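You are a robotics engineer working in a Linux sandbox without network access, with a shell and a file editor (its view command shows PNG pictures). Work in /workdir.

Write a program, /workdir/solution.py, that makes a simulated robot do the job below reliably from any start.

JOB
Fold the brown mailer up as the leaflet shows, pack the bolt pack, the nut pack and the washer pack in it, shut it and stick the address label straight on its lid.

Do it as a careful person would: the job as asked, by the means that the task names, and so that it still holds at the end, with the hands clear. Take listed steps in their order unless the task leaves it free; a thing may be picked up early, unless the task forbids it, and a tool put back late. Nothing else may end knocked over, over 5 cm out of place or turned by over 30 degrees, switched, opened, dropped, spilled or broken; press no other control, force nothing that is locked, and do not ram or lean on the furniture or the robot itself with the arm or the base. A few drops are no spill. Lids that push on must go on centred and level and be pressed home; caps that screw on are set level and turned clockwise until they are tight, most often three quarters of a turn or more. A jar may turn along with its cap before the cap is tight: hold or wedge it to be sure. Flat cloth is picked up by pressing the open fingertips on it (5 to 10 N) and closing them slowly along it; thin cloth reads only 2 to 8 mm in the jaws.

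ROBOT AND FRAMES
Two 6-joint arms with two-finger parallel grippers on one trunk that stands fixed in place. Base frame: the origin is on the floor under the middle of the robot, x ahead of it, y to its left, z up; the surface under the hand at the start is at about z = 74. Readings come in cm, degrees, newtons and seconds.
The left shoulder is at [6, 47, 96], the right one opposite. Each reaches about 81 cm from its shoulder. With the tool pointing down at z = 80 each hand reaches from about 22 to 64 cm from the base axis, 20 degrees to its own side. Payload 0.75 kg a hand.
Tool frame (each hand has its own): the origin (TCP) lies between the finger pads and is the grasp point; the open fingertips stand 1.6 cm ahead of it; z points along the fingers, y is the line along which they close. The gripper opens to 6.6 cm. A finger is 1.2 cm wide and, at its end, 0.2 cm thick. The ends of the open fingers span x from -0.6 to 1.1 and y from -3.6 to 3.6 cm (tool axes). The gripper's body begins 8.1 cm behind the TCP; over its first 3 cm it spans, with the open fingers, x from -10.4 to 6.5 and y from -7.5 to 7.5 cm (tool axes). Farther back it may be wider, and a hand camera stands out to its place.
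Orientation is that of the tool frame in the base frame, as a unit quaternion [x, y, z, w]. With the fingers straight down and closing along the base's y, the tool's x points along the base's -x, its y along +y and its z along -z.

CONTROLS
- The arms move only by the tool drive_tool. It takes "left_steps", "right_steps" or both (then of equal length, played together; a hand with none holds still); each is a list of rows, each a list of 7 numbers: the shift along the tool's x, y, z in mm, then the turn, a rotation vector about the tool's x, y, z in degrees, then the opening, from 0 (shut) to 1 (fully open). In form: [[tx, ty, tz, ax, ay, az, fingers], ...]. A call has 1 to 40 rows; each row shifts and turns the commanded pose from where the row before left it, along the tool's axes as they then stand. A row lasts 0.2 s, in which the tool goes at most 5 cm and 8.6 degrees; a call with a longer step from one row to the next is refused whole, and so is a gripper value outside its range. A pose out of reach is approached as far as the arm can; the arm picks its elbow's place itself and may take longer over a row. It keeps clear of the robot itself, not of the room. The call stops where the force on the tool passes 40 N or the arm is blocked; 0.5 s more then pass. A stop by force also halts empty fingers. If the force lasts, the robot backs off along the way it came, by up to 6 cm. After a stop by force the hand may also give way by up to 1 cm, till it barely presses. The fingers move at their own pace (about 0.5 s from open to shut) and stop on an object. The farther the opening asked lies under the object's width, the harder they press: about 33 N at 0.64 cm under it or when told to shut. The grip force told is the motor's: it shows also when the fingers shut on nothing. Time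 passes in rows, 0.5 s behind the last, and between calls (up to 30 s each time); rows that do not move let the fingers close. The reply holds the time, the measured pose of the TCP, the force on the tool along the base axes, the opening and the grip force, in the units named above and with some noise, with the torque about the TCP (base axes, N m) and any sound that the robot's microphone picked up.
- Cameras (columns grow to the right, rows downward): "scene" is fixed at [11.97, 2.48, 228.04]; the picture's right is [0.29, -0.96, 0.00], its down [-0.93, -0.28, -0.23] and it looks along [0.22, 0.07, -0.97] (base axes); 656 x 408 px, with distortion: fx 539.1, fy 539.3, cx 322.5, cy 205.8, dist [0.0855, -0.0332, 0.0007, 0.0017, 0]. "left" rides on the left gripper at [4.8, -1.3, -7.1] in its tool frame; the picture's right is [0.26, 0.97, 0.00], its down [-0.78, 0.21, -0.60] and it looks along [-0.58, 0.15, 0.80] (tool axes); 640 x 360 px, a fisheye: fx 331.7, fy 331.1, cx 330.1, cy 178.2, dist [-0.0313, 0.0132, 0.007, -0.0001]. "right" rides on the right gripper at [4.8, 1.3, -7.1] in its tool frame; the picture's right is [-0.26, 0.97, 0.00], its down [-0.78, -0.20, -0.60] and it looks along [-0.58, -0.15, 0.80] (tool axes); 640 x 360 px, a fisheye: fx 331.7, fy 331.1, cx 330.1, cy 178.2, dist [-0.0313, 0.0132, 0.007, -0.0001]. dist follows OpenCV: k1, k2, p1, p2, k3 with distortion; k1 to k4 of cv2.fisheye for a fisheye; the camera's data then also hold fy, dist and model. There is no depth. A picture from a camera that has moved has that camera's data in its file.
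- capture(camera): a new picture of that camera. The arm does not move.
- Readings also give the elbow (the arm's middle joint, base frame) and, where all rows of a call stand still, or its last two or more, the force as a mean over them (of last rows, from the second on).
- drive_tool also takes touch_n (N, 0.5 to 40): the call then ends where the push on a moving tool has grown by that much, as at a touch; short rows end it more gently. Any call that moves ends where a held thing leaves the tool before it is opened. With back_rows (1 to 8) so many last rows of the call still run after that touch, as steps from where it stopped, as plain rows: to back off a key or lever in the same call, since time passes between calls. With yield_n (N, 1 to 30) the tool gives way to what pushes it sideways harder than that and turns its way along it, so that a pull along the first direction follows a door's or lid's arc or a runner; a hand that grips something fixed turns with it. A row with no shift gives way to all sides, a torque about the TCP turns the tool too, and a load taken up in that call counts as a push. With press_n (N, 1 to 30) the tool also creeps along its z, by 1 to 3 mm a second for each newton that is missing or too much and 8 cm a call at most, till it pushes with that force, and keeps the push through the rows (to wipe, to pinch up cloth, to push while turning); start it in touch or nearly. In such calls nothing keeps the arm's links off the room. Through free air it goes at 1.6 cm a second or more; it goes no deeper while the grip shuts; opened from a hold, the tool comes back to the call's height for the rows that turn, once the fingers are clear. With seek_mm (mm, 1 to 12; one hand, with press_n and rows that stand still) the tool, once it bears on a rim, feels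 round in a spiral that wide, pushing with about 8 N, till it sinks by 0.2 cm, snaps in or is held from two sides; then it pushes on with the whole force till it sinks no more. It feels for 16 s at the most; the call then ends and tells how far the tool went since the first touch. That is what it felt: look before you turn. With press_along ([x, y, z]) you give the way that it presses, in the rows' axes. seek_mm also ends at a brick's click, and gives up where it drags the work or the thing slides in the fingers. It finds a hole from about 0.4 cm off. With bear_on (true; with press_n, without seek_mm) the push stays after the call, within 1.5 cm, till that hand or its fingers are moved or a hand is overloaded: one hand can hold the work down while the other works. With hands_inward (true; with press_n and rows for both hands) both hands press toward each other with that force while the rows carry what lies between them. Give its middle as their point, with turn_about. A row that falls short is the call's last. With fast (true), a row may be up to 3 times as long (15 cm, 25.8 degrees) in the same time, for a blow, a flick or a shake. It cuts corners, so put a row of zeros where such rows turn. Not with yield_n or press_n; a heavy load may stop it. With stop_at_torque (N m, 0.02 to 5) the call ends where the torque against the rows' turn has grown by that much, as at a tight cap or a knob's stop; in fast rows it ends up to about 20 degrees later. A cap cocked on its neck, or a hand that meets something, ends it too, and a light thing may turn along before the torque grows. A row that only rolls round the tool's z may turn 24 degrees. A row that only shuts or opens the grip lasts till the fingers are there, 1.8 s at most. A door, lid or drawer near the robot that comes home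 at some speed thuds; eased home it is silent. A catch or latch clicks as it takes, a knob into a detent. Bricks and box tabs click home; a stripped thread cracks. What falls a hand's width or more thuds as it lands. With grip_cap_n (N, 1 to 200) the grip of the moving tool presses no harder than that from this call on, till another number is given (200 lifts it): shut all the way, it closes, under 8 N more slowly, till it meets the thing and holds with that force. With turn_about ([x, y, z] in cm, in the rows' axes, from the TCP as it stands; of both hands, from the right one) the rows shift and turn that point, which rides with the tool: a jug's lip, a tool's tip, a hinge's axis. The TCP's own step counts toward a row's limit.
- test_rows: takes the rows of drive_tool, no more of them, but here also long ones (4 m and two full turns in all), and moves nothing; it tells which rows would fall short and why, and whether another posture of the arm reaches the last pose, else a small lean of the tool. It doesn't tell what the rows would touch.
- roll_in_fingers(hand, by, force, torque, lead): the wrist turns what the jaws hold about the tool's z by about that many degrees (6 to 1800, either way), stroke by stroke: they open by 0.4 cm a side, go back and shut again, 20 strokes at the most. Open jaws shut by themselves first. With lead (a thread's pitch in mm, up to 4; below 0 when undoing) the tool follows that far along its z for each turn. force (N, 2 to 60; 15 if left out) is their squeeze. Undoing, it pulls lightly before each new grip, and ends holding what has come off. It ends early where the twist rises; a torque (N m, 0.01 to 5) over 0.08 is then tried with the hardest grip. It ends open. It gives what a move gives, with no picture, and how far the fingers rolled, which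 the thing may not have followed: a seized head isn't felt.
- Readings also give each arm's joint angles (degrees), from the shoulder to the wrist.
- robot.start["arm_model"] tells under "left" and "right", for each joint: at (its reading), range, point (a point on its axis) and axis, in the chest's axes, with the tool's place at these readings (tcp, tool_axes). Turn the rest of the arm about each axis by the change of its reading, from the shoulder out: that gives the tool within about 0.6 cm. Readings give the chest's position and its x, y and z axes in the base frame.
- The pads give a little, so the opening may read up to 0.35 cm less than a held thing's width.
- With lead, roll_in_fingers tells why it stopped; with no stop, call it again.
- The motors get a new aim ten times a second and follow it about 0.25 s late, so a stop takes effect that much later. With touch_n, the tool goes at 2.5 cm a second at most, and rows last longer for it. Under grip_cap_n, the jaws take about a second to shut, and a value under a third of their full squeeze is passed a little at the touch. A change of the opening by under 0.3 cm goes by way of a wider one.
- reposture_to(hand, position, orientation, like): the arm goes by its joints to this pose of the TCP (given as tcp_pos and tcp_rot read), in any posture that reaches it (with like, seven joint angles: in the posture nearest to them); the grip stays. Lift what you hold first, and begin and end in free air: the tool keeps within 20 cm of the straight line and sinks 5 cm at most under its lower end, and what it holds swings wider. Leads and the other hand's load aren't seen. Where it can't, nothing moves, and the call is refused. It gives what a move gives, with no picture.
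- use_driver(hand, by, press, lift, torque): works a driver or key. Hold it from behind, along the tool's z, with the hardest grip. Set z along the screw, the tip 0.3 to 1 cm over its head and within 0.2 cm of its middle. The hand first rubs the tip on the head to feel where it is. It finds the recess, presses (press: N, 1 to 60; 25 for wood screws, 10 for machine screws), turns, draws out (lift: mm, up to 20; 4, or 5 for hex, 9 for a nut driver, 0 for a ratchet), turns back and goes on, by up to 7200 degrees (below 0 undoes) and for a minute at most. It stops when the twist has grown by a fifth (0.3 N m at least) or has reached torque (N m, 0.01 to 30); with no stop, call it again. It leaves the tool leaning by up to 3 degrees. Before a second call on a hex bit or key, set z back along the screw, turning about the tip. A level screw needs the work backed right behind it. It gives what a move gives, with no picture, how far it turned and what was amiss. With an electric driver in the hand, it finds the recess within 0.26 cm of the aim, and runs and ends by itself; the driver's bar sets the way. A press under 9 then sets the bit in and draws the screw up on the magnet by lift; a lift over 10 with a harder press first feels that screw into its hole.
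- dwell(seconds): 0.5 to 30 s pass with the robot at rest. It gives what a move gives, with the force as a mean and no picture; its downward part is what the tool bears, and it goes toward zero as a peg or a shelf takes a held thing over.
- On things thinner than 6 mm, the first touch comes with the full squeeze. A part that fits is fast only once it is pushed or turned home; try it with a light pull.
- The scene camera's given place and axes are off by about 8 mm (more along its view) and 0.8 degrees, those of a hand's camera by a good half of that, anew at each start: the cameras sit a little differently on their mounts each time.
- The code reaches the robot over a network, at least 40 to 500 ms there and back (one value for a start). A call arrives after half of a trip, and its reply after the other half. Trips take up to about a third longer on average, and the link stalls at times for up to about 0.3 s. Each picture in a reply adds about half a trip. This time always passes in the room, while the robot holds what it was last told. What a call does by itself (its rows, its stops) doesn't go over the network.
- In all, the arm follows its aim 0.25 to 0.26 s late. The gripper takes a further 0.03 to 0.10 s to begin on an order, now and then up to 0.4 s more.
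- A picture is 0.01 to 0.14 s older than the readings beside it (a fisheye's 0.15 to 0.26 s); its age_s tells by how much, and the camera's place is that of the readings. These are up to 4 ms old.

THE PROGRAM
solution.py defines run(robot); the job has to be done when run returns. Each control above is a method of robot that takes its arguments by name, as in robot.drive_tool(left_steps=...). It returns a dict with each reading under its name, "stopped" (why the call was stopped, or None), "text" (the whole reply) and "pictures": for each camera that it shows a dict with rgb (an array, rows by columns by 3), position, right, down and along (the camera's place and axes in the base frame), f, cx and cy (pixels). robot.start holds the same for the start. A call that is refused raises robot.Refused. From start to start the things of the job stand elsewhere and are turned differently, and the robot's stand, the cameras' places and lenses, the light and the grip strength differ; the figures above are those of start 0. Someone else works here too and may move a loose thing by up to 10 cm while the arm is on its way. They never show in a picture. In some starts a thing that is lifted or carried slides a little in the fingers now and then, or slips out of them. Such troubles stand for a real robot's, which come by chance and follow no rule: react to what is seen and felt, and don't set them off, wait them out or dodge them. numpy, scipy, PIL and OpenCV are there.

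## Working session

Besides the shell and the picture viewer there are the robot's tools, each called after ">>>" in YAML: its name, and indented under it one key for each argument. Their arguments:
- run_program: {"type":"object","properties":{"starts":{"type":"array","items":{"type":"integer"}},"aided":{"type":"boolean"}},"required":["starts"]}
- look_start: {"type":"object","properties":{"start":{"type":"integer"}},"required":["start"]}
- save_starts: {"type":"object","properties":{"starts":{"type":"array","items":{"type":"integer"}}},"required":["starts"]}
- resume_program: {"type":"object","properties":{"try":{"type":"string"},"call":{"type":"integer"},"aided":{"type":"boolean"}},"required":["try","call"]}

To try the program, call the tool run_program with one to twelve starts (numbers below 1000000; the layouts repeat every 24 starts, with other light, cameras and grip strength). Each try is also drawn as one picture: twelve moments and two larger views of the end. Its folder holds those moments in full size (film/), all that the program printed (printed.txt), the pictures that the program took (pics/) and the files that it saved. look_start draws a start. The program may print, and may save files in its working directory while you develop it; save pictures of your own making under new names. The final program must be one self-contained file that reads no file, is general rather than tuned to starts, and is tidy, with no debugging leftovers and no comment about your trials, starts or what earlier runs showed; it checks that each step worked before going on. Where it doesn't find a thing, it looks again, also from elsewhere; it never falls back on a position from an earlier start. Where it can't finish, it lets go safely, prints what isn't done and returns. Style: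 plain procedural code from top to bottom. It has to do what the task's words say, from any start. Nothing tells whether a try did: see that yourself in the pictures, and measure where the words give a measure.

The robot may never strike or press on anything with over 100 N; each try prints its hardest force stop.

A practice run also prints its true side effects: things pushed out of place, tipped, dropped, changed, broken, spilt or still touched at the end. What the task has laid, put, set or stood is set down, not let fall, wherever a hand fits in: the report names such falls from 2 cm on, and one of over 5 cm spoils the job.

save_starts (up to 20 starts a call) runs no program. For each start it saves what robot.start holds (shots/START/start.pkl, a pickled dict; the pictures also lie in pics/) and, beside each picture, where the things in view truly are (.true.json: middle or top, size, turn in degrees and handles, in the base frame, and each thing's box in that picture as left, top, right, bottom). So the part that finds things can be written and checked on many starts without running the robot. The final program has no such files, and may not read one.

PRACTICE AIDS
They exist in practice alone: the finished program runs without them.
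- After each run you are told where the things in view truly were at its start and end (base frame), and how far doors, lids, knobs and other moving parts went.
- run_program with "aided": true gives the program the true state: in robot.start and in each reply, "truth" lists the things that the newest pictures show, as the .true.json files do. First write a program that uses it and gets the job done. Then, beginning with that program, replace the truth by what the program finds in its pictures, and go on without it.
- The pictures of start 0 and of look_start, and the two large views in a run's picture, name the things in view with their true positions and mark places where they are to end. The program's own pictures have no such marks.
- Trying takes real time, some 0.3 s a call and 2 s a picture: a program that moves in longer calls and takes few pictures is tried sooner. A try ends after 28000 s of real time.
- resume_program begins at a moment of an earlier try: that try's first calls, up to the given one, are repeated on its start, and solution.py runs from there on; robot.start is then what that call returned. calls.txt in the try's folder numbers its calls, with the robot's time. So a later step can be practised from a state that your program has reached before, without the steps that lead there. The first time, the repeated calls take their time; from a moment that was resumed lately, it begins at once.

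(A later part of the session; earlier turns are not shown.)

```bash
cd /workdir; cat src/70_lid.py; cat dev/e24.py; cat mk.sh; cat dev/common.py
```

```text
# ---------------------------------------------------------------- shutting the lid

def lid_point(X, forward, up):
    """A point given from the lid's crease: toward the inside and along the lid."""
    return on_panel('lid', (X, 10.15 + up, CARD / 2 + forward))


def lid_axes(angle):
    return spin((angle + world['angles']['lid'] + world['angles']['back'] - 90) * EX)


def roll_flap(hand):
    """Take the flap from the side and turn it about its crease."""
    def pose(angle, gap=0.0, force=0.0):
        where = lid_point(4.8 * SIGN[hand], 3.05 * sind(angle), 10 + 3.05 * cosd(angle))
        return at(lid_axes(angle) @ pointing(hand, 0, 0, 0), fingertip(), where, gap, force * unit((lid_point(0, 0, 0) - where) * [0, 1, 1]))

    first = world['angles']['flap']
    arc = [pose(angle, force=np.interp(angle, [0, 20], [0, 4])) for angle in np.r_[first:150:15, 150]]
    approach(hand, [backed(pose(first, 5.0), 7), pose(first, 5.0)] + arc + [flap_pinch(hand, 180)])
    move(hand, [pose(first, 5.0)], 8)
    settle(hand, 0.2)
    move(hand, [pose(first)] * 4 + arc, 5)
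    note('flap', hand, OTHER[hand])
    wait(SET_TIME)
    move(hand, [pose(angle) for angle in np.r_[150:90:-15, 90]] + [pose(90, 1.5)] * 3 + [backed(pose(90, 1.5), 6)], 9)
    world['angles']['flap'] = 85


def flap_pinch(hand, angle, gap=None, back=0.0):
    """The pose in which the fingertips span the lid and the flap at this angle."""
    half = (180 - angle) / 2
    deep = 3 * cosd(half) - 0.4
    where = lid_point(1.5 * SIGN[hand], deep * sind(half) - back, 10 - deep * cosd(half))
    return at(lid_axes(-half) @ pointing(hand, 0, 36, 180), fingertip(), where, 6 * sind(half) + 0.5 / cosd(half) if gap is None else gap)


def pinch_flap(hand):
    """Squeeze the flap flat against the lid."""
    world['angles']['back'] = 87
    wide = flap_pinch(hand, 85, FULL_GAP, 0.3)
    approach(hand, [backed(wide, 7), wide, flap_pinch(hand, 180)])
    move(hand, [backed(wide, 3)], 8)
    settle(hand, 0.2)
    move(hand, [wide], 4)
    for angle in range(85, 181, 19):
        move(hand, [flap_pinch(hand, angle)] * 2, 4, 25)
        note('pinch', hand)
    move(hand, [flap_pinch(hand, 180, 0.0)] * 3)
    wait(SET_TIME)
    note('pinched', hand)
    wide = flap_pinch(hand, 110, FULL_GAP, 0.6)
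    move(hand, [flap_pinch(hand, 150, 4.5), wide, backed(wide, 8)], 8)


def turn_wing(hand):
    """Take a wing from the side and turn it past square."""
    name = hand + ' wing'

    def pose(angle, gap=0.0):
        where = lid_point(SIGN[hand] * (7.47 + 2.3 * cosd(angle)), 2.3 * sind(angle), 5.4)
        return at(lid_axes(0) @ pointing(hand, angle, 20, 180), fingertip(), where, gap)

    first = world['angles'][name]
    world['angles']['back'] = 86
    arc = [pose(angle) for angle in np.r_[first:110:12, 110]]
    approach(hand, [raised(backed(pose(first, 4.5), 1), 7), pose(first, 4.5)] + arc)
    move(hand, [pose(first, 4.5)], 8)
    settle(hand, 0.2)
    move(hand, arc[:1] * 4 + arc, 5, 25)
    note('turned', hand, OTHER[hand])
    wait(SET_TIME)
    move(hand, [pose(angle) for angle in np.arange(110, 60, -12)] + [pose(62, 1.6)] * 3 + [backed(pose(62, 1.6), 6)], 8)
    world['angles'][name] = 62


def pinch_wing(hand):
    """The front finger pushes the wing on round; the rear one backs the lid."""
    R = lid_axes(0) @ pointing(hand, 0, 26, 180)

    def pose(angle, clear=0.0):
        X = 7.47 + 2.9 * cosd(angle) + (0.4 + clear) * sind(angle)
        forward = 2.9 * sind(angle) - (0.3 + clear) * cosd(angle)
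        gap = forward + np.interp(angle, [118, 135], [1.5, 0.2])
        return at(R, fingertip(-gap / 2 * np.sign(R[1, 1])), lid_point(X * SIGN[hand], forward, 5.2), gap, (-SIGN[hand] * 1.5 * (angle > 80), 0, 0))

    start = shifted(pose(70), 2.5 * SIGN[hand] * EX)
    arc = [pose(angle) for angle in (70, 85, 100, 115, 128, 140, 152)]
    approach(hand, [raised(backed(start, 3), 2), start] + arc)
    move(hand, [start], 8)
    settle(hand, 0.2)
    for step in arc:
        move(hand, [step], 4)
        note('wing', hand)
    wait(SET_TIME)
    clear = shifted((*arc[-1][:2], FULL_GAP, NO_PUSH), -1.3 * EY)
    move(hand, [clear, clear, backed(clear, 9)], 8)


def shoehorn(hand):
    """Poses that take the hand from its grip on the front wall to a loose hold, leaning out, with one finger inside."""
    poses = []
    for lean, X, z, gap, force in ((8, 4.6, 3.7, 0.7, 0), (20, 4.6, 4.0, 0.9, 2), (34, 4.4, 4.3, 1.0, 3), (46, 4.0, 4.5, 1.1, 4)):
        R = spin(lean * EX) @ pointing(hand, 0, 41, 180)
        where = (X * SIGN[hand], -5.0 + (5.2 - z) * np.tan(np.radians(lean)), z)
        poses.append(at(R, fingertip(gap / 2 * np.sign(R[1, 1])), where, gap, -force * EZ))
    return poses


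def shut_lid(hand):
    """Push the lid over and down. The other hand first holds the front wall, then guides the flap in like a shoehorn."""
    guide = OTHER[hand]
    world['angles']['back'] = 92

    def pose(angle, clear=0.0, force=0.0):
        world['angles']['lid'] = angle
        X = np.interp(angle, [0, 55, 78, 90], [3.0, -2.5, -2.5, 0.0]) * SIGN[hand]
        return at(pointing(hand, 0, 38, 90), fingertip(), lid_point(X, -0.6 - clear, 6.3), 0.0, force * lid_axes(90) @ EZ)

    first = world['angles']['lid']
    poses = [pose(93), pose(first, 3.0)][::-1]
    approach(hand, [backed(poses[0], 8)] + poses)
    move(hand, poses[:1], 8)
    for angle in np.r_[first:58:8, 58]:
        move(hand, [pose(angle, force=3)], 5)
        note('lid', hand, guide)
    check('half')
    for step in shoehorn(guide):
        move(guide, [step], 3, 20)
        note('horn', hand, guide)
    for angle in range(62, 81, 6):
        move(hand, [pose(angle, force=3)], 5)
        note('lid', hand, guide)
    check('entered')
    move(guide, [backed(here(guide), 3), raised(backed(here(guide), 7), -1)], 4)
    note('out', hand, guide)
    for angle, force in ((85, 5), (90, 8), (92, 12)):
        move(hand, [pose(angle, force=force)], 3)
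        note('lid', hand)
    wait(SET_TIME)
    move(hand, [pose(90, 1.0), backed(raised(pose(90, 1.0), 6), 6)], 4)
    note('let go', hand)
def main(robot):
    observe()
    roll_flap('left'); pinch_flap('left'); expect(flap=104); observe(); check('flap')
    turn_wing('left'); observe(); check('turned1'); pinch_wing('left'); expect(**{'left wing': 85}); observe(); check('wing1')
    let_wall_go('right'); GRIPS['front'] = (47, 4.6, 3.4); grip_upright_wall('left', 88, shoehorn('left')); observe(); check('swap')
    turn_wing('right'); observe(); check('turned2'); pinch_wing('right'); expect(**{'right wing': 85}); observe(); check('wing2')
    shut_lid('right'); observe(); wait(5); observe()
#!/bin/bash
# mk.sh experiment.py [try/checkpoint]
cd /workdir; cat src/[0-8]*.py dev/devlib.py dev/common.py dev/$1 > solution.py
[ -n "$2" ] && echo "RESUME='$2'" >> solution.py
python3 -c "import ast;ast.parse(open('solution.py').read())"; date
DOWN = frame(-EZ, EY)
def mp(x, y, z):
    R, p = mailer_pose(); return R @ np.array([x, y, z], float) + p
def views(h, centre):
    s = 1 if h == 'left' else -1
    out = []
    for roll, tilt, side, dist in ((-20, 10, 0, 27), (40, 5, 22, 26), (95, 25, -10, 30), (115, 30, 5, 26), (30, 15, -28, 27)):
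        arm_dir = unit(np.r_[centre[:2] - [6, 47 * s], 0])
        across = np.cross(EZ, arm_dir)
        R = spin(arm_dir * side * s) @ spin(-across * tilt) @ frame(-EZ, spin(s * (roll - 50) * EZ) @ across * 1.0)
        al = R @ [-.58, .15 * s, .8]
        eye = centre - al * dist; p = eye - R @ [4.8, -1.3 * s, -7.1]
        q = solve(h, p, R, [50, 30, 80, 0, 60, 0])
        if q is not None and p[2] > 82: out.append(q)
    return out
def calib(robot):
    set_up_arms(robot)
    world.update(place=true_place(), angles=dict.fromkeys(CREASES, 0.0), obstacles={'trunk': (np.array([-10., 0, 60]), 0, np.array([26.5, 60, 23.5]))})
    world['true0'] = true_place()
    for h in HANDS: go_home(h)
    pics = []
    for h in HANDS:
        for q in views(h, mp(0, 4, 0)):
            if swing_to(h, q, FULL_GAP): pics.append(look(h))
            else: say('no way', h, q)
        go_home(h)
    t = time.time()
    place, shares = calibrate(pics, world['place'] + [1, -1, 1])
    say(place, world['place'], world['table'], np.array(shares), time.time() - t, [(arms[h]['offsets'], arms[h]['mount']) for h in HANDS])
    world['place'] = place; world['true0'] = true_place()
def camto(h, eye, target, up):
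    s = 1 if h == 'right' else -1
    Rc = Rotation.from_matrix(np.column_stack([[-.26*s,.97,0],[-.78,-.2*s,-.6],[-.58,-.15*s,.8]])).as_matrix()
    R = frame(np.array(target, float) - eye, np.array(up, float)) @ Rc.T
    return (np.array(eye) - R @ [4.8, 1.3 * s, -7.1], R, None, np.zeros(3))
def sync():
    """shift the calibrated place by how far the truth moved; take the true angles"""
    t = true_place()
    if 'frame' not in world: world['frame'] = world['place'] - world['true0']
    world['place'] = t + world['frame']
    world['angles'].update(true_angles())
def report(h, poses, tag='', angles=None):
    """least room of the body along the poses"""
    qs = fit_postures(h, poses)
    if not qs: say(tag, h, 'UNREACHABLE'); return
    route = plan(h, poses[1:], start=(qs[0], poses[0][2] / FULL_GAP, NO_PUSH))
    r = min((*room(h, q, o * FULL_GAP, False, angles), k) for k, (q, o, _) in enumerate(route))
    Q = np.array([q for q, _, _ in route])
    say(tag, h, 'room %.1f %s at %d/%d' % (*r, len(route)), Q.min(0).round(), Q.max(0).round())
def observe():
    world['obstacles']['feeder'] = (np.array([54.9, -29.7, 77.75]), -93, np.array([6, 6.5, 3.75]))
    sync(); note('observed')
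def shift_to(hand, x):
    move(hand, [here(hand, None, -5 * EZ)])
    p, R, _, _ = here(hand); d = np.array([x - world['place'][0], 0, 0])
    move(hand, [(p + d, R, None, -5 * EZ)], 4)
    if DRY: world['place'] = world['place'] + d
DRY = False
def expect(**k): pass
_approach = approach
def approach(hand, poses):
    try: _approach(hand, poses)
    except GiveUp:
        for k, p in enumerate(poses):
            say('  pose', k, [(q.round().astype(int), room(hand, q, p[2] or 0)) for q in postures(hand, *p[:2])])
            if k > 3: break
        say('  fit', fit_postures(hand, poses)); raise
```

```bash
cd /workdir; cat src/60_fold.py; cat src/40_model.py
```

```text
# ---------------------------------------------------------------- folding the tray

SET_TIME = 4.0                  # a crease must be held this long to take its set


def wait(seconds):
    world['reply'] = world['robot'].dwell(seconds=seconds)


def press_down(hand, R, X, Y, force, gap=0.0, height=CARD):
    """Set the fingertips on the card and leave them pressing."""
    tip = lowest_tip(R, gap)
    poses = [backed(at(R, tip, (X, Y, height), gap), 8), at(R, tip, (X, Y, height + 0.8), gap), at(R, tip, (X, Y, CARD), gap, -force * EZ)]
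    approach(hand, poses)
    move(hand, poses[1:2], 8)
    settle(hand, 0.2)
    move(hand, poses[2:], 2.5)


def here(hand, gap=None, push=NO_PUSH):
    return *chain(hand, arms[hand]['aim'])[2:], gap, push


def let_go(hand, by=8.0):
    """Take the load off the fingertips and draw them back."""
    move(hand, [raised(here(hand), 0.5), backed(raised(here(hand), 0.5), by)], 10)


def across_wall(hand, plane, slope):
    """Tool axes for jaws astride a plane through the X axis, `plane` degrees up from the front. Within that plane
    the fingers rise by `slope` toward the hand's own side."""
    return spin((90 - plane) * EX) @ pointing(hand, 0, slope, 180)


def shifted(pose, by, turn=NO_PUSH, about=NO_PUSH):
    """The pose turned about a point and shifted, all in the mailer's frame."""
    axes, origin = mailer_pose()
    turn, about = spin(axes @ turn), origin + axes @ about
    return about + turn @ (pose[0] - about) + axes @ by, turn @ pose[1], *pose[2:]


def pinch_front_up(hand, lean):
    """With one fingertip on the floor and the other on the front wall's edge, lever the wall off the table."""
    s = SIGN[hand]
    reach = 0.65 + 5 * cosd(world['angles']['front']) + 0.15 * sind(world['angles']['front'])

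    def pose(lean, z, gap, span, force=0.0):
        return at(across_wall(hand, 90 + lean, 72), np.array([0.72, -s * span / 2, TIP]), (4 * s, -4.5, z), gap, -force * EZ)

    wide = reach + 0.55
    approach(hand, [pose(-3, 6, wide, wide), pose(-3, CARD, wide, wide), pose(lean, CARD, wide, wide)])
    move(hand, [pose(-3, 1.1, wide, wide)], 6)
    settle(hand)
    move(hand, [pose(-3, 0.25, wide, wide, 15)], 2)
    move(hand, [pose(-3, 0.25, reach - 0.9, reach - 0.2, 15)], 2.5, grip_cap_n=11)
    span = finger_gap(hand)
    note('closed', hand)
    move(hand, [pose(angle, 0.25, span - 1.0, span, 15) for angle in np.linspace(-3, lean, 4)[1:]] + [pose(lean, 0.25, span - 1.0, span, 15)] * 15, 12, 41)
    note('pinched', hand)
    move(hand, [pose(lean, 0.25, 6.4, span, 8), pose(lean, 1.2, 6.4, 6.4), pose(lean, 7, 6.4, 6.4)], 8, 15, grip_cap_n=200)


GRIPS = {'front': (42, 2.5, 2.6), 'back': (35, 6.5, 2.6)}       # the fingers' slope, X and distance from the crease


def wall_grip(hand, wall, angle, gap=0.0, force=0.0):
    """The pose in which a hand holds the front or the back wall at this angle."""
    slope, X, up = GRIPS[wall]
    toward = -1 if wall == 'front' else 1
    where = on_panel(wall, (X * SIGN[hand], toward * (5.15 + up + arms[hand].get('short', 0.0)), CARD / 2), **{wall: angle})
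    return at(across_wall(hand, angle if wall == 'front' else 180 - angle, slope), fingertip(), where, gap, -force * EZ)


def turn_wall(hand, wall, angle, force=6.0):
    """Turn the gripped wall about its crease."""
    first = world['angles'][wall]
    move(hand, [wall_grip(hand, wall, a, force=force) for a in np.linspace(first, angle, 2 + int(abs(angle - first) / 10))], 8)
    world['angles'][wall] = angle


def seat_wall(hand, wall):
    """Press the crease on the table and learn from that how far from it the fingers hold the wall."""
    turn_wall(hand, wall, 85)
    note('seat', hand)
    arms[hand]['short'] += np.clip(lag(hand)[2], -0.5, 2.0)


def overfold(hand, wall, most):
    """Turn the gripped wall well past upright, let the crease take its set and bring the wall back."""
    seat_wall(hand, wall)
    turn_wall(hand, wall, most)
    wait(SET_TIME)
    note('set', hand)
    turn_wall(hand, wall, 82)
    note('back', hand)


def grip_front_wall(hand):
    """Get the jaws astride the front wall and shut them."""
    s, first, (slope, X, up) = SIGN[hand], world['angles']['front'], GRIPS['front']
    plane = max(52, first)
    depth = min(5 - up, (5 * sind(first) - 0.65) / sind(plane))
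    arms[hand]['short'] = 5 - up - depth

    def astride(angle, gap, clear):
        R, edge = across_wall(hand, plane, slope), on_panel('front', (X * s, -10.15, 0), front=angle)
        return at(R, fingertip(s * gap / 2), edge + depth * np.array([0, cosd(plane), -sind(plane)]) - clear * EY, gap)

    touching = 0.3 + depth * np.tan(np.radians(plane - first))
    before = astride(first, touching + 2.6, 1.3)
    closing = [astride(first, touching + 2.6 * k, 0.2 + 1.1 * k) for k in np.linspace(1, 0, 7)]
    closing += [astride(first + k * (plane - first), (1 - k) * touching, 0.0) for k in np.linspace(0, 1, 6)[1:]]
    approach(hand, [raised(backed(before, 4), 4), before] + [wall_grip(hand, 'front', angle) for angle in np.linspace(plane, 132, 8)])
    move(hand, [backed(before, 2)], 8)
    settle(hand)
    move(hand, closing + closing[-1:] * 3, 4)
    world['angles']['front'] = plane
    note('gripped', hand)


def let_wall_go(hand, by=9.0):
    clear = backed(here(hand, 2.5), by)
    move(hand, [here(hand, 2.5)] * 3 + [clear, raised(clear, 2)], 9)


def level_mailer(hand, wall):
    """Slacken the grip for a moment, so that the mailer lies flat on the table again."""
    move(hand, [wall_grip(hand, wall, 90, 1.2)] * 5 + [wall_grip(hand, wall, 90)] * 4 + [wall_grip(hand, wall, 90, force=10)])


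def carry(hand, wall, place):
    """Slide the mailer by the gripped wall to this place."""
    first, poses = world['place'], []
    for k in np.linspace(0, 1, 6):
        world['place'] = first + k * (place - first)
        poses.append(wall_grip(hand, wall, world['angles'][wall]))
    move(hand, poses, 6, 20)


def grip_back_wall(hand):
    """The other hand tips the blank up by its front wall, so that this one can get astride the back wall."""
    holder, lift = OTHER[hand], 4.0 * EZ - 1.0 * EY + 2.0 * SIGN[hand] * EX
    arms[hand]['short'] = 0.0
    middle = on_panel('back', (0, 5.15 + GRIPS['back'][2], CARD / 2))
    grip = shifted(wall_grip(hand, 'back', 0, FULL_GAP), NO_PUSH, 28 * EX, middle)
    grip = shifted(grip, lift, 12 * EX, -5.15 * EY)
    poses = [shifted(grip, 9 * SIGN[hand] * EX), grip]
    approach(hand, poses + [wall_grip(hand, 'back', angle) for angle in np.linspace(60, 132, 8)])
    move(holder, [shifted(wall_grip(holder, 'front', 35), lift)], 6)
    note('tipped', holder)
    move(hand, [grip], 7)
    move(hand, [here(hand, 0.0)] * 4)
    note('astride', hand, holder)
    let_wall_go(holder, 4.5)
    note('gripped', hand, holder)
    move(hand, [raised(wall_grip(hand, 'back', 50), 2), wall_grip(hand, 'back', 60)], 6)
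    world['angles'].update(back=60, front=60)
    go_home(holder)


def flatten_front(hand, most=160):
    """Press the front wall nearly flat on the floor, so that it springs back no farther than upright."""
    R, first = pointing(hand, 55, 60, 180), world['angles']['front']

    def pose(angle, clear=0.0, force=0.0):
        return at(R, fingertip(), on_panel('front', (SIGN[hand] * 2.0, -9.2, -0.4 - clear), front=angle), 0.0,
                  force * np.array([0, sind(angle), cosd(angle)]))

    start = shifted(pose(first), -2.2 * EY)
    arc = [pose(angle, force=np.interp(angle, [120, 150], [3, 12])) for angle in np.r_[first:most:15, most]]
    approach(hand, [raised(start, 5), start] + arc)
    move(hand, [start], 8)
    settle(hand, 0.2)
    move(hand, arc, 5)
    wait(SET_TIME)
    note('flat', hand, OTHER[hand])
    move(hand, [pose(angle) for angle in np.arange(most, 79, -16)] + [pose(80, 0.6), raised(pose(80, 1.0), 5)], 7)


def fold_ear(hand, wall, most):
    """Push one ear round, past square, with the shut fingers."""
    name, s, toward = '%s %s ear' % (hand, wall), SIGN[hand], -1 if wall == 'front' else 1

    def pose(angle, clear=0.0, force=0.0):
        share = np.clip(angle / 145, 0, 1)
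        R = pointing(hand, 5 - 12 * share, 56, -60) if wall == 'front' else pointing(hand, 10, 47, -100)
        where = on_panel(name, (s * 12.0, toward * 6.5, -0.35 - clear), **{name: angle})
        normal = folded({**world['angles'], name: angle})[name][0][:, 2]
        return at(R, fingertip(), where, 0.0, force * normal)

    first = world['angles'][name]
    poses = [raised(shifted(pose(first, 1.2), (s * EX + toward * EY) * 2), 4), pose(first, 1.2)] + [pose(angle, force=2) for angle in np.r_[first:most:15, most]]
    approach(hand, poses)
    move(hand, poses[1:2], 8)
    settle(hand, 0.2)
    move(hand, poses[2:], 5)
    wait(SET_TIME)
    note(name, hand)
    move(hand, [pose(angle) for angle in np.arange(most, 69, -15)] + [pose(70, 0.5), backed(pose(70, 0.5), 4), raised(backed(pose(70, 0.5), 7), 3)], 9)


def raise_side(hand, wall):
    """The other hand tilts the mailer by the wall that it holds; this one reaches under a side and pushes it upright."""
    holder, s, name = OTHER[hand], SIGN[hand], hand + ' outer'
    R = pointing(hand, 45, 34, 180)

    def pose(angle, clear=0.0, force=0.0):
        return at(R, fingertip(), on_panel(name, (s * 13.0, -2.8, -0.4 - clear), **{name: angle}), 0.0,
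                  force * np.array([-s * sind(angle), 0, cosd(angle)]))

    under = at(R, fingertip(), (s * 14.0, -3.6, 1.2), 0.0)
    outside = shifted(under, -3.9 * EY)
    arc = [pose(angle, force=2) for angle in (35, 50, 65, 80, 94)]
    approach(hand, [raised(outside, 5), outside, under] + arc)
    move(hand, [outside], 8)
    move(holder, [shifted(wall_grip(holder, wall, 90), NO_PUSH, -9 * s * EY, -8.58 * s * EX)], 6, 10)
    note('lifted', holder)
    move(hand, [under], 6)
    play({hand: plan(hand, arc[:1], 3), holder: plan(holder, [wall_grip(holder, wall, 90, force=12)], 5, 10)})
    note('lowered', holder, hand)
    move(hand, arc[1:], 5)
    wait(SET_TIME)
    note('raised', hand)
    move(hand, [pose(70), pose(50), pose(45, 0.5), backed(pose(45, 0.5), 8)], 8)


def roll_side(hand):
    """Roll a side's inner half over the ears, pinch the two halves together and press the tab into its slot."""
    s, holder = SIGN[hand], OTHER[hand]

    def pose(X, z, elevation, gap, force=0.0):
        """The outer fingertip is at X and z, or as far out from there as the wall's top keeps a finger that leans in."""
        R = spin(np.interp(elevation, [30, 80], [0, 33]) * EX) @ pointing(hand, 0, elevation, -90)
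        return at(R, fingertip(-s * gap / 2), (s * (X + (5.2 - z) * max(0.0, -cosd(elevation))), -0.5, z), gap, -force * EZ)

    def rolled(top, inner, force):
        spot = on_panel(hand + ' inner', (s * 16.9, 0, 0), **{hand + ' outer': 90, hand + ' top': top, hand + ' inner': inner})
        across, up = 8.73 - s * spot[0], spot[2] - 2.8
        return pose(8.73, 2.8, np.degrees(np.arctan2(across, up * 1.1)), np.hypot(across, up), force)

    first = pose(*np.abs(on_panel(hand + ' outer', (13.6 * s, 0, -1.3))[::2]), 32, 0.0)
    over = [pose(11.8, 4.4, 32, 1.5), pose(12.3, 3.5, 31, 6.0), pose(10.6, 3.1, 31, 6.0), pose(9.2, 2.9, 33, 5.5), rolled(60, 10, 2),
            rolled(88, 10, 3), rolled(97, 25, 3), rolled(97, 42, 2)]
    low = [pose(8.85, 2.3, 92, 3.1), pose(8.85, 1.3, 90, 3.3)]
    closing = [pose(8.73, 1.3, 90 - 2 * (2.8 - gap), gap) for gap in np.arange(2.8, 0.5, -0.3)]
    beside = shifted(first, -8.5 * EY + 0.5 * EZ)
    approach(hand, [raised(beside, 4), beside, first] + over + low)
    move(hand, [beside, first], 7)
    move(hand, over, 4, 20)
    note('rolled', hand)
    move(hand, low, 3, 20)
    note('low', hand)
    move(hand, closing + [(*closing[-1][:2], 0.0, NO_PUSH)] * 2, 3)
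    note('pinched', hand, holder)
    check('pinched_' + hand)
    move(hand, [(*pose(8.73, 1.0, 90, 1.0)[:2], 0.0, -10 * EZ)] * 3, 3, grip_cap_n=6)
    note('pressed', hand, holder)
    move(hand, [pose(9.2, 1.5, 90, 2.2)] * 2 + [pose(9.3, 9, 90, 2.2)], 6, grip_cap_n=200)
    note('free', hand)


def grip_upright_wall(hand, angle=89, then=()):
    """Take the standing front wall from above."""
    arms[hand]['short'] = 0.0
    grip = wall_grip(hand, 'front', angle, 3.5)
    approach(hand, [raised(backed(grip, 5), 3), grip, *then])
    move(hand, [raised(backed(grip, 2.5), 1.5), grip], 7)
    settle(hand, 0.2)
    move(hand, [here(hand, 0.0)] * 3 + [wall_grip(hand, 'front', angle, force=12)])
    note('holding', hand)
# ---------------------------------------------------------------- the mailer as hinged panels

def panel_table():
    """Each panel: its parent, a point on its crease, the crease's axis and its corners in the flat blank."""
    def both(half):
        return half + [(-x, y) for x, y in half[::-1]]

    table = {'floor': (None, (0, 0), (0, 0), both([(8.58, -5.15), (8.58, 5.15)])),
             'front': ('floor', (0, -5.15), (-1, 0), both([(8.25, -10.15), (8.25, -5.15)])),
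             'back': ('floor', (0, 5.15), (1, 0), both([(8.25, 5.15), (8.25, 10.15)])),
             'lid': ('back', (0, 10.15), (1, 0), both([(7.5, 10.15), (7.5, 20.15)])),
             'flap': ('lid', (0, 20.15), (1, 0), both([(7.07, 20.15), (7.07, 22.7), (6.85, 23.4), (6.4, 24.0), (5.8, 24.37), (5.1, 24.5)]))}
    ear = [(8.25, 5.45), (12.55, 5.45), (12.92, 5.9), (12.92, 8.4), (10.5, 9.8), (8.25, 9.97)]
    wing = [(7.47, 10.25), (8.2, 10.45), (8.9, 10.87), (9.7, 11.6), (10.6, 12.9), (11.25, 14.0), (11.6, 14.85), (11.6, 18.13), (7.47, 19.47)]
    for side, s in (('left', -1), ('right', 1)):
        for name, parent, crease, corners in (
                (' front ear', 'front', 8.24, [(x, -y) for x, y in ear]), (' back ear', 'back', 8.24, ear), (' wing', 'lid', 7.47, wing),
                (' outer', 'floor', 8.58, [(8.58, -5.32), (13.58, -5.32), (13.58, 5.32), (8.58, 5.32)]),
                (' top', side + ' outer', 13.58, [(13.58, -4.92), (14.26, -4.92), (14.26, 4.92), (13.58, 4.92)]),
                (' inner', side + ' top', 14.26, [(14.26, -4.88), (19.05, -4.62), (19.05, 4.62), (14.26, 4.88)])):
            table[side + name] = (parent, (s * crease, 0), (0, -s), [(s * x, y) for x, y in corners])
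    panels = {}
    for name, (parent, point, axis, corners) in table.items():
        corners = np.array(corners, float)
        along = np.roll(corners, -1, axis=0) - corners
        out = np.c_[along[:, 1], -along[:, 0]] / np.linalg.norm(along, axis=1, keepdims=True)
        out *= np.sign(out[0] @ (corners[0] - corners.mean(axis=0)))
        panels[name] = dict(parent=parent, point=np.r_[point, CARD / 2], axis=np.r_[axis, 0.0], corners=corners, out=out,
                            reach=np.sum(out * corners, axis=1))
    return panels


PANELS = panel_table()
CREASES = list(PANELS)[1:]


def folded(angles):
    """For each panel, the turn and shift from the flat blank to the mailer's frame."""
    frames = {'floor': (np.eye(3), np.zeros(3))}
    for name in CREASES:
        panel = PANELS[name]
        R, p = frames[panel['parent']]
        turn = spin(angles[name] * panel['axis'])
        frames[name] = (R @ turn, p + R @ (panel['point'] - turn @ panel['point']))
    return frames


def on_panel(name, point, **changes):
    """Where a point of the flat blank lies in the mailer's frame, with some creases at other angles."""
    R, p = folded({**world['angles'], **changes})[name]
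    return R @ np.asarray(point, float) + p


def mailer_pose(place=None):
    place = world['place'] if place is None else place
    return spin(place[2] * EZ), np.array([place[0], place[1], world['table']])


def panel_distances(points, angles=None):
    """How far each point of the base frame lies from each panel."""
    R, p = mailer_pose()
    points = (points - p) @ R
    distances = {}
    for name, (R, p) in folded(angles or world['angles']).items():
        flat = (points - p) @ R
        beside = np.maximum(np.max(flat[:, :2] @ PANELS[name]['out'].T - PANELS[name]['reach'], axis=1), 0)
        distances[name] = np.hypot(beside, flat[:, 2] - CARD / 2) - CARD / 2
    return distances


# ---------------------------------------------------------------- room for the arms

FINGER_BALLS = np.array([(x, (inner + outer) / 2, z, (outer - inner) / 2) for z, low, high, inner, outer in (
    (1.5, -0.15, 0.6, 0.0, 0.3), (0.9, -0.3, 0.6, 0.05, 0.55), (0.1, -0.45, 0.6, 0.1, 0.85), (-0.9, -0.7, 0.65, 0.2, 1.3),
    (-2.1, -0.95, 0.7, 0.3, 1.75), (-3.7, -1.4, 0.8, 0.45, 2.3), (-5.3, -1.65, 1.45, 0.6, 2.5), (-6.8, -0.9, 0.9, 0.6, 2.5))
    for x in (low, (low + high) / 2, high)])
BODY_BALLS = np.array([(x, y, -8.7, 1.4) for x in (-0.7, 0.7) for y in np.linspace(-6.1, 6.1, 8)]
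                      + [(x, y, -10.7, 2.5) for x in (-1.4, 0.3) for y in (-1.2, 1.2)]
                      + [(-5.5, 0, -11.5, 2.5), (-8.1, 0, -11.5, 2.5), (0, 0, -15, 3.8), (0, 0, -18, 4), (0, 0, -21, 4)])
TIP_BALLS = np.r_[0:12, len(FINGER_BALLS):len(FINGER_BALLS) + 12]


def arm_balls(hand, q, gap):
    """Balls that fill the fingers, the gripper and the forearm: their middles and radii."""
    points, _, p, R = chain(hand, q)
    finger = FINGER_BALLS + [0, gap / 2, 0, 0]
    balls = np.vstack([finger, finger * [1, -1, 1, 1], BODY_BALLS, [(5.2, 1.3 * SIGN[hand], -8.4, 1.7), (3.2, 0, -9.5, 1.5)]])
    forearm = np.linspace(points[4], points[2], 8)[1:]
    return np.vstack([balls[:, :3] @ R.T + p, forearm]), np.r_[balls[:, 3], np.full(len(forearm), 3.8)]


def room(hand, q, gap, tips=True, angles=None, other=None):
    """The least distance of an arm from the things round it, and which thing that is."""
    centres, radii = arm_balls(hand, q, gap)
    other_centres, other_radii = arm_balls(OTHER[hand], *(other or (arms[OTHER[hand]]['aim'], arms[OTHER[hand]]['opening'] * FULL_GAP)))
    distances = panel_distances(centres, angles)
    distances['table'] = centres[:, 2] - world['table']
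    for name, (middle, yaw, half) in world['obstacles'].items():
        distances[name] = np.linalg.norm(np.maximum(np.abs((centres - middle) @ spin(yaw * EZ)) - half, 0), axis=1)
    if not tips:
        for values in distances.values():
            values[TIP_BALLS] = 99
    distances['other arm'] = np.min(np.linalg.norm(centres[:, None] - other_centres, axis=2) - other_radii, axis=1)
    return min((np.min(values - radii), name) for name, values in distances.items())
```

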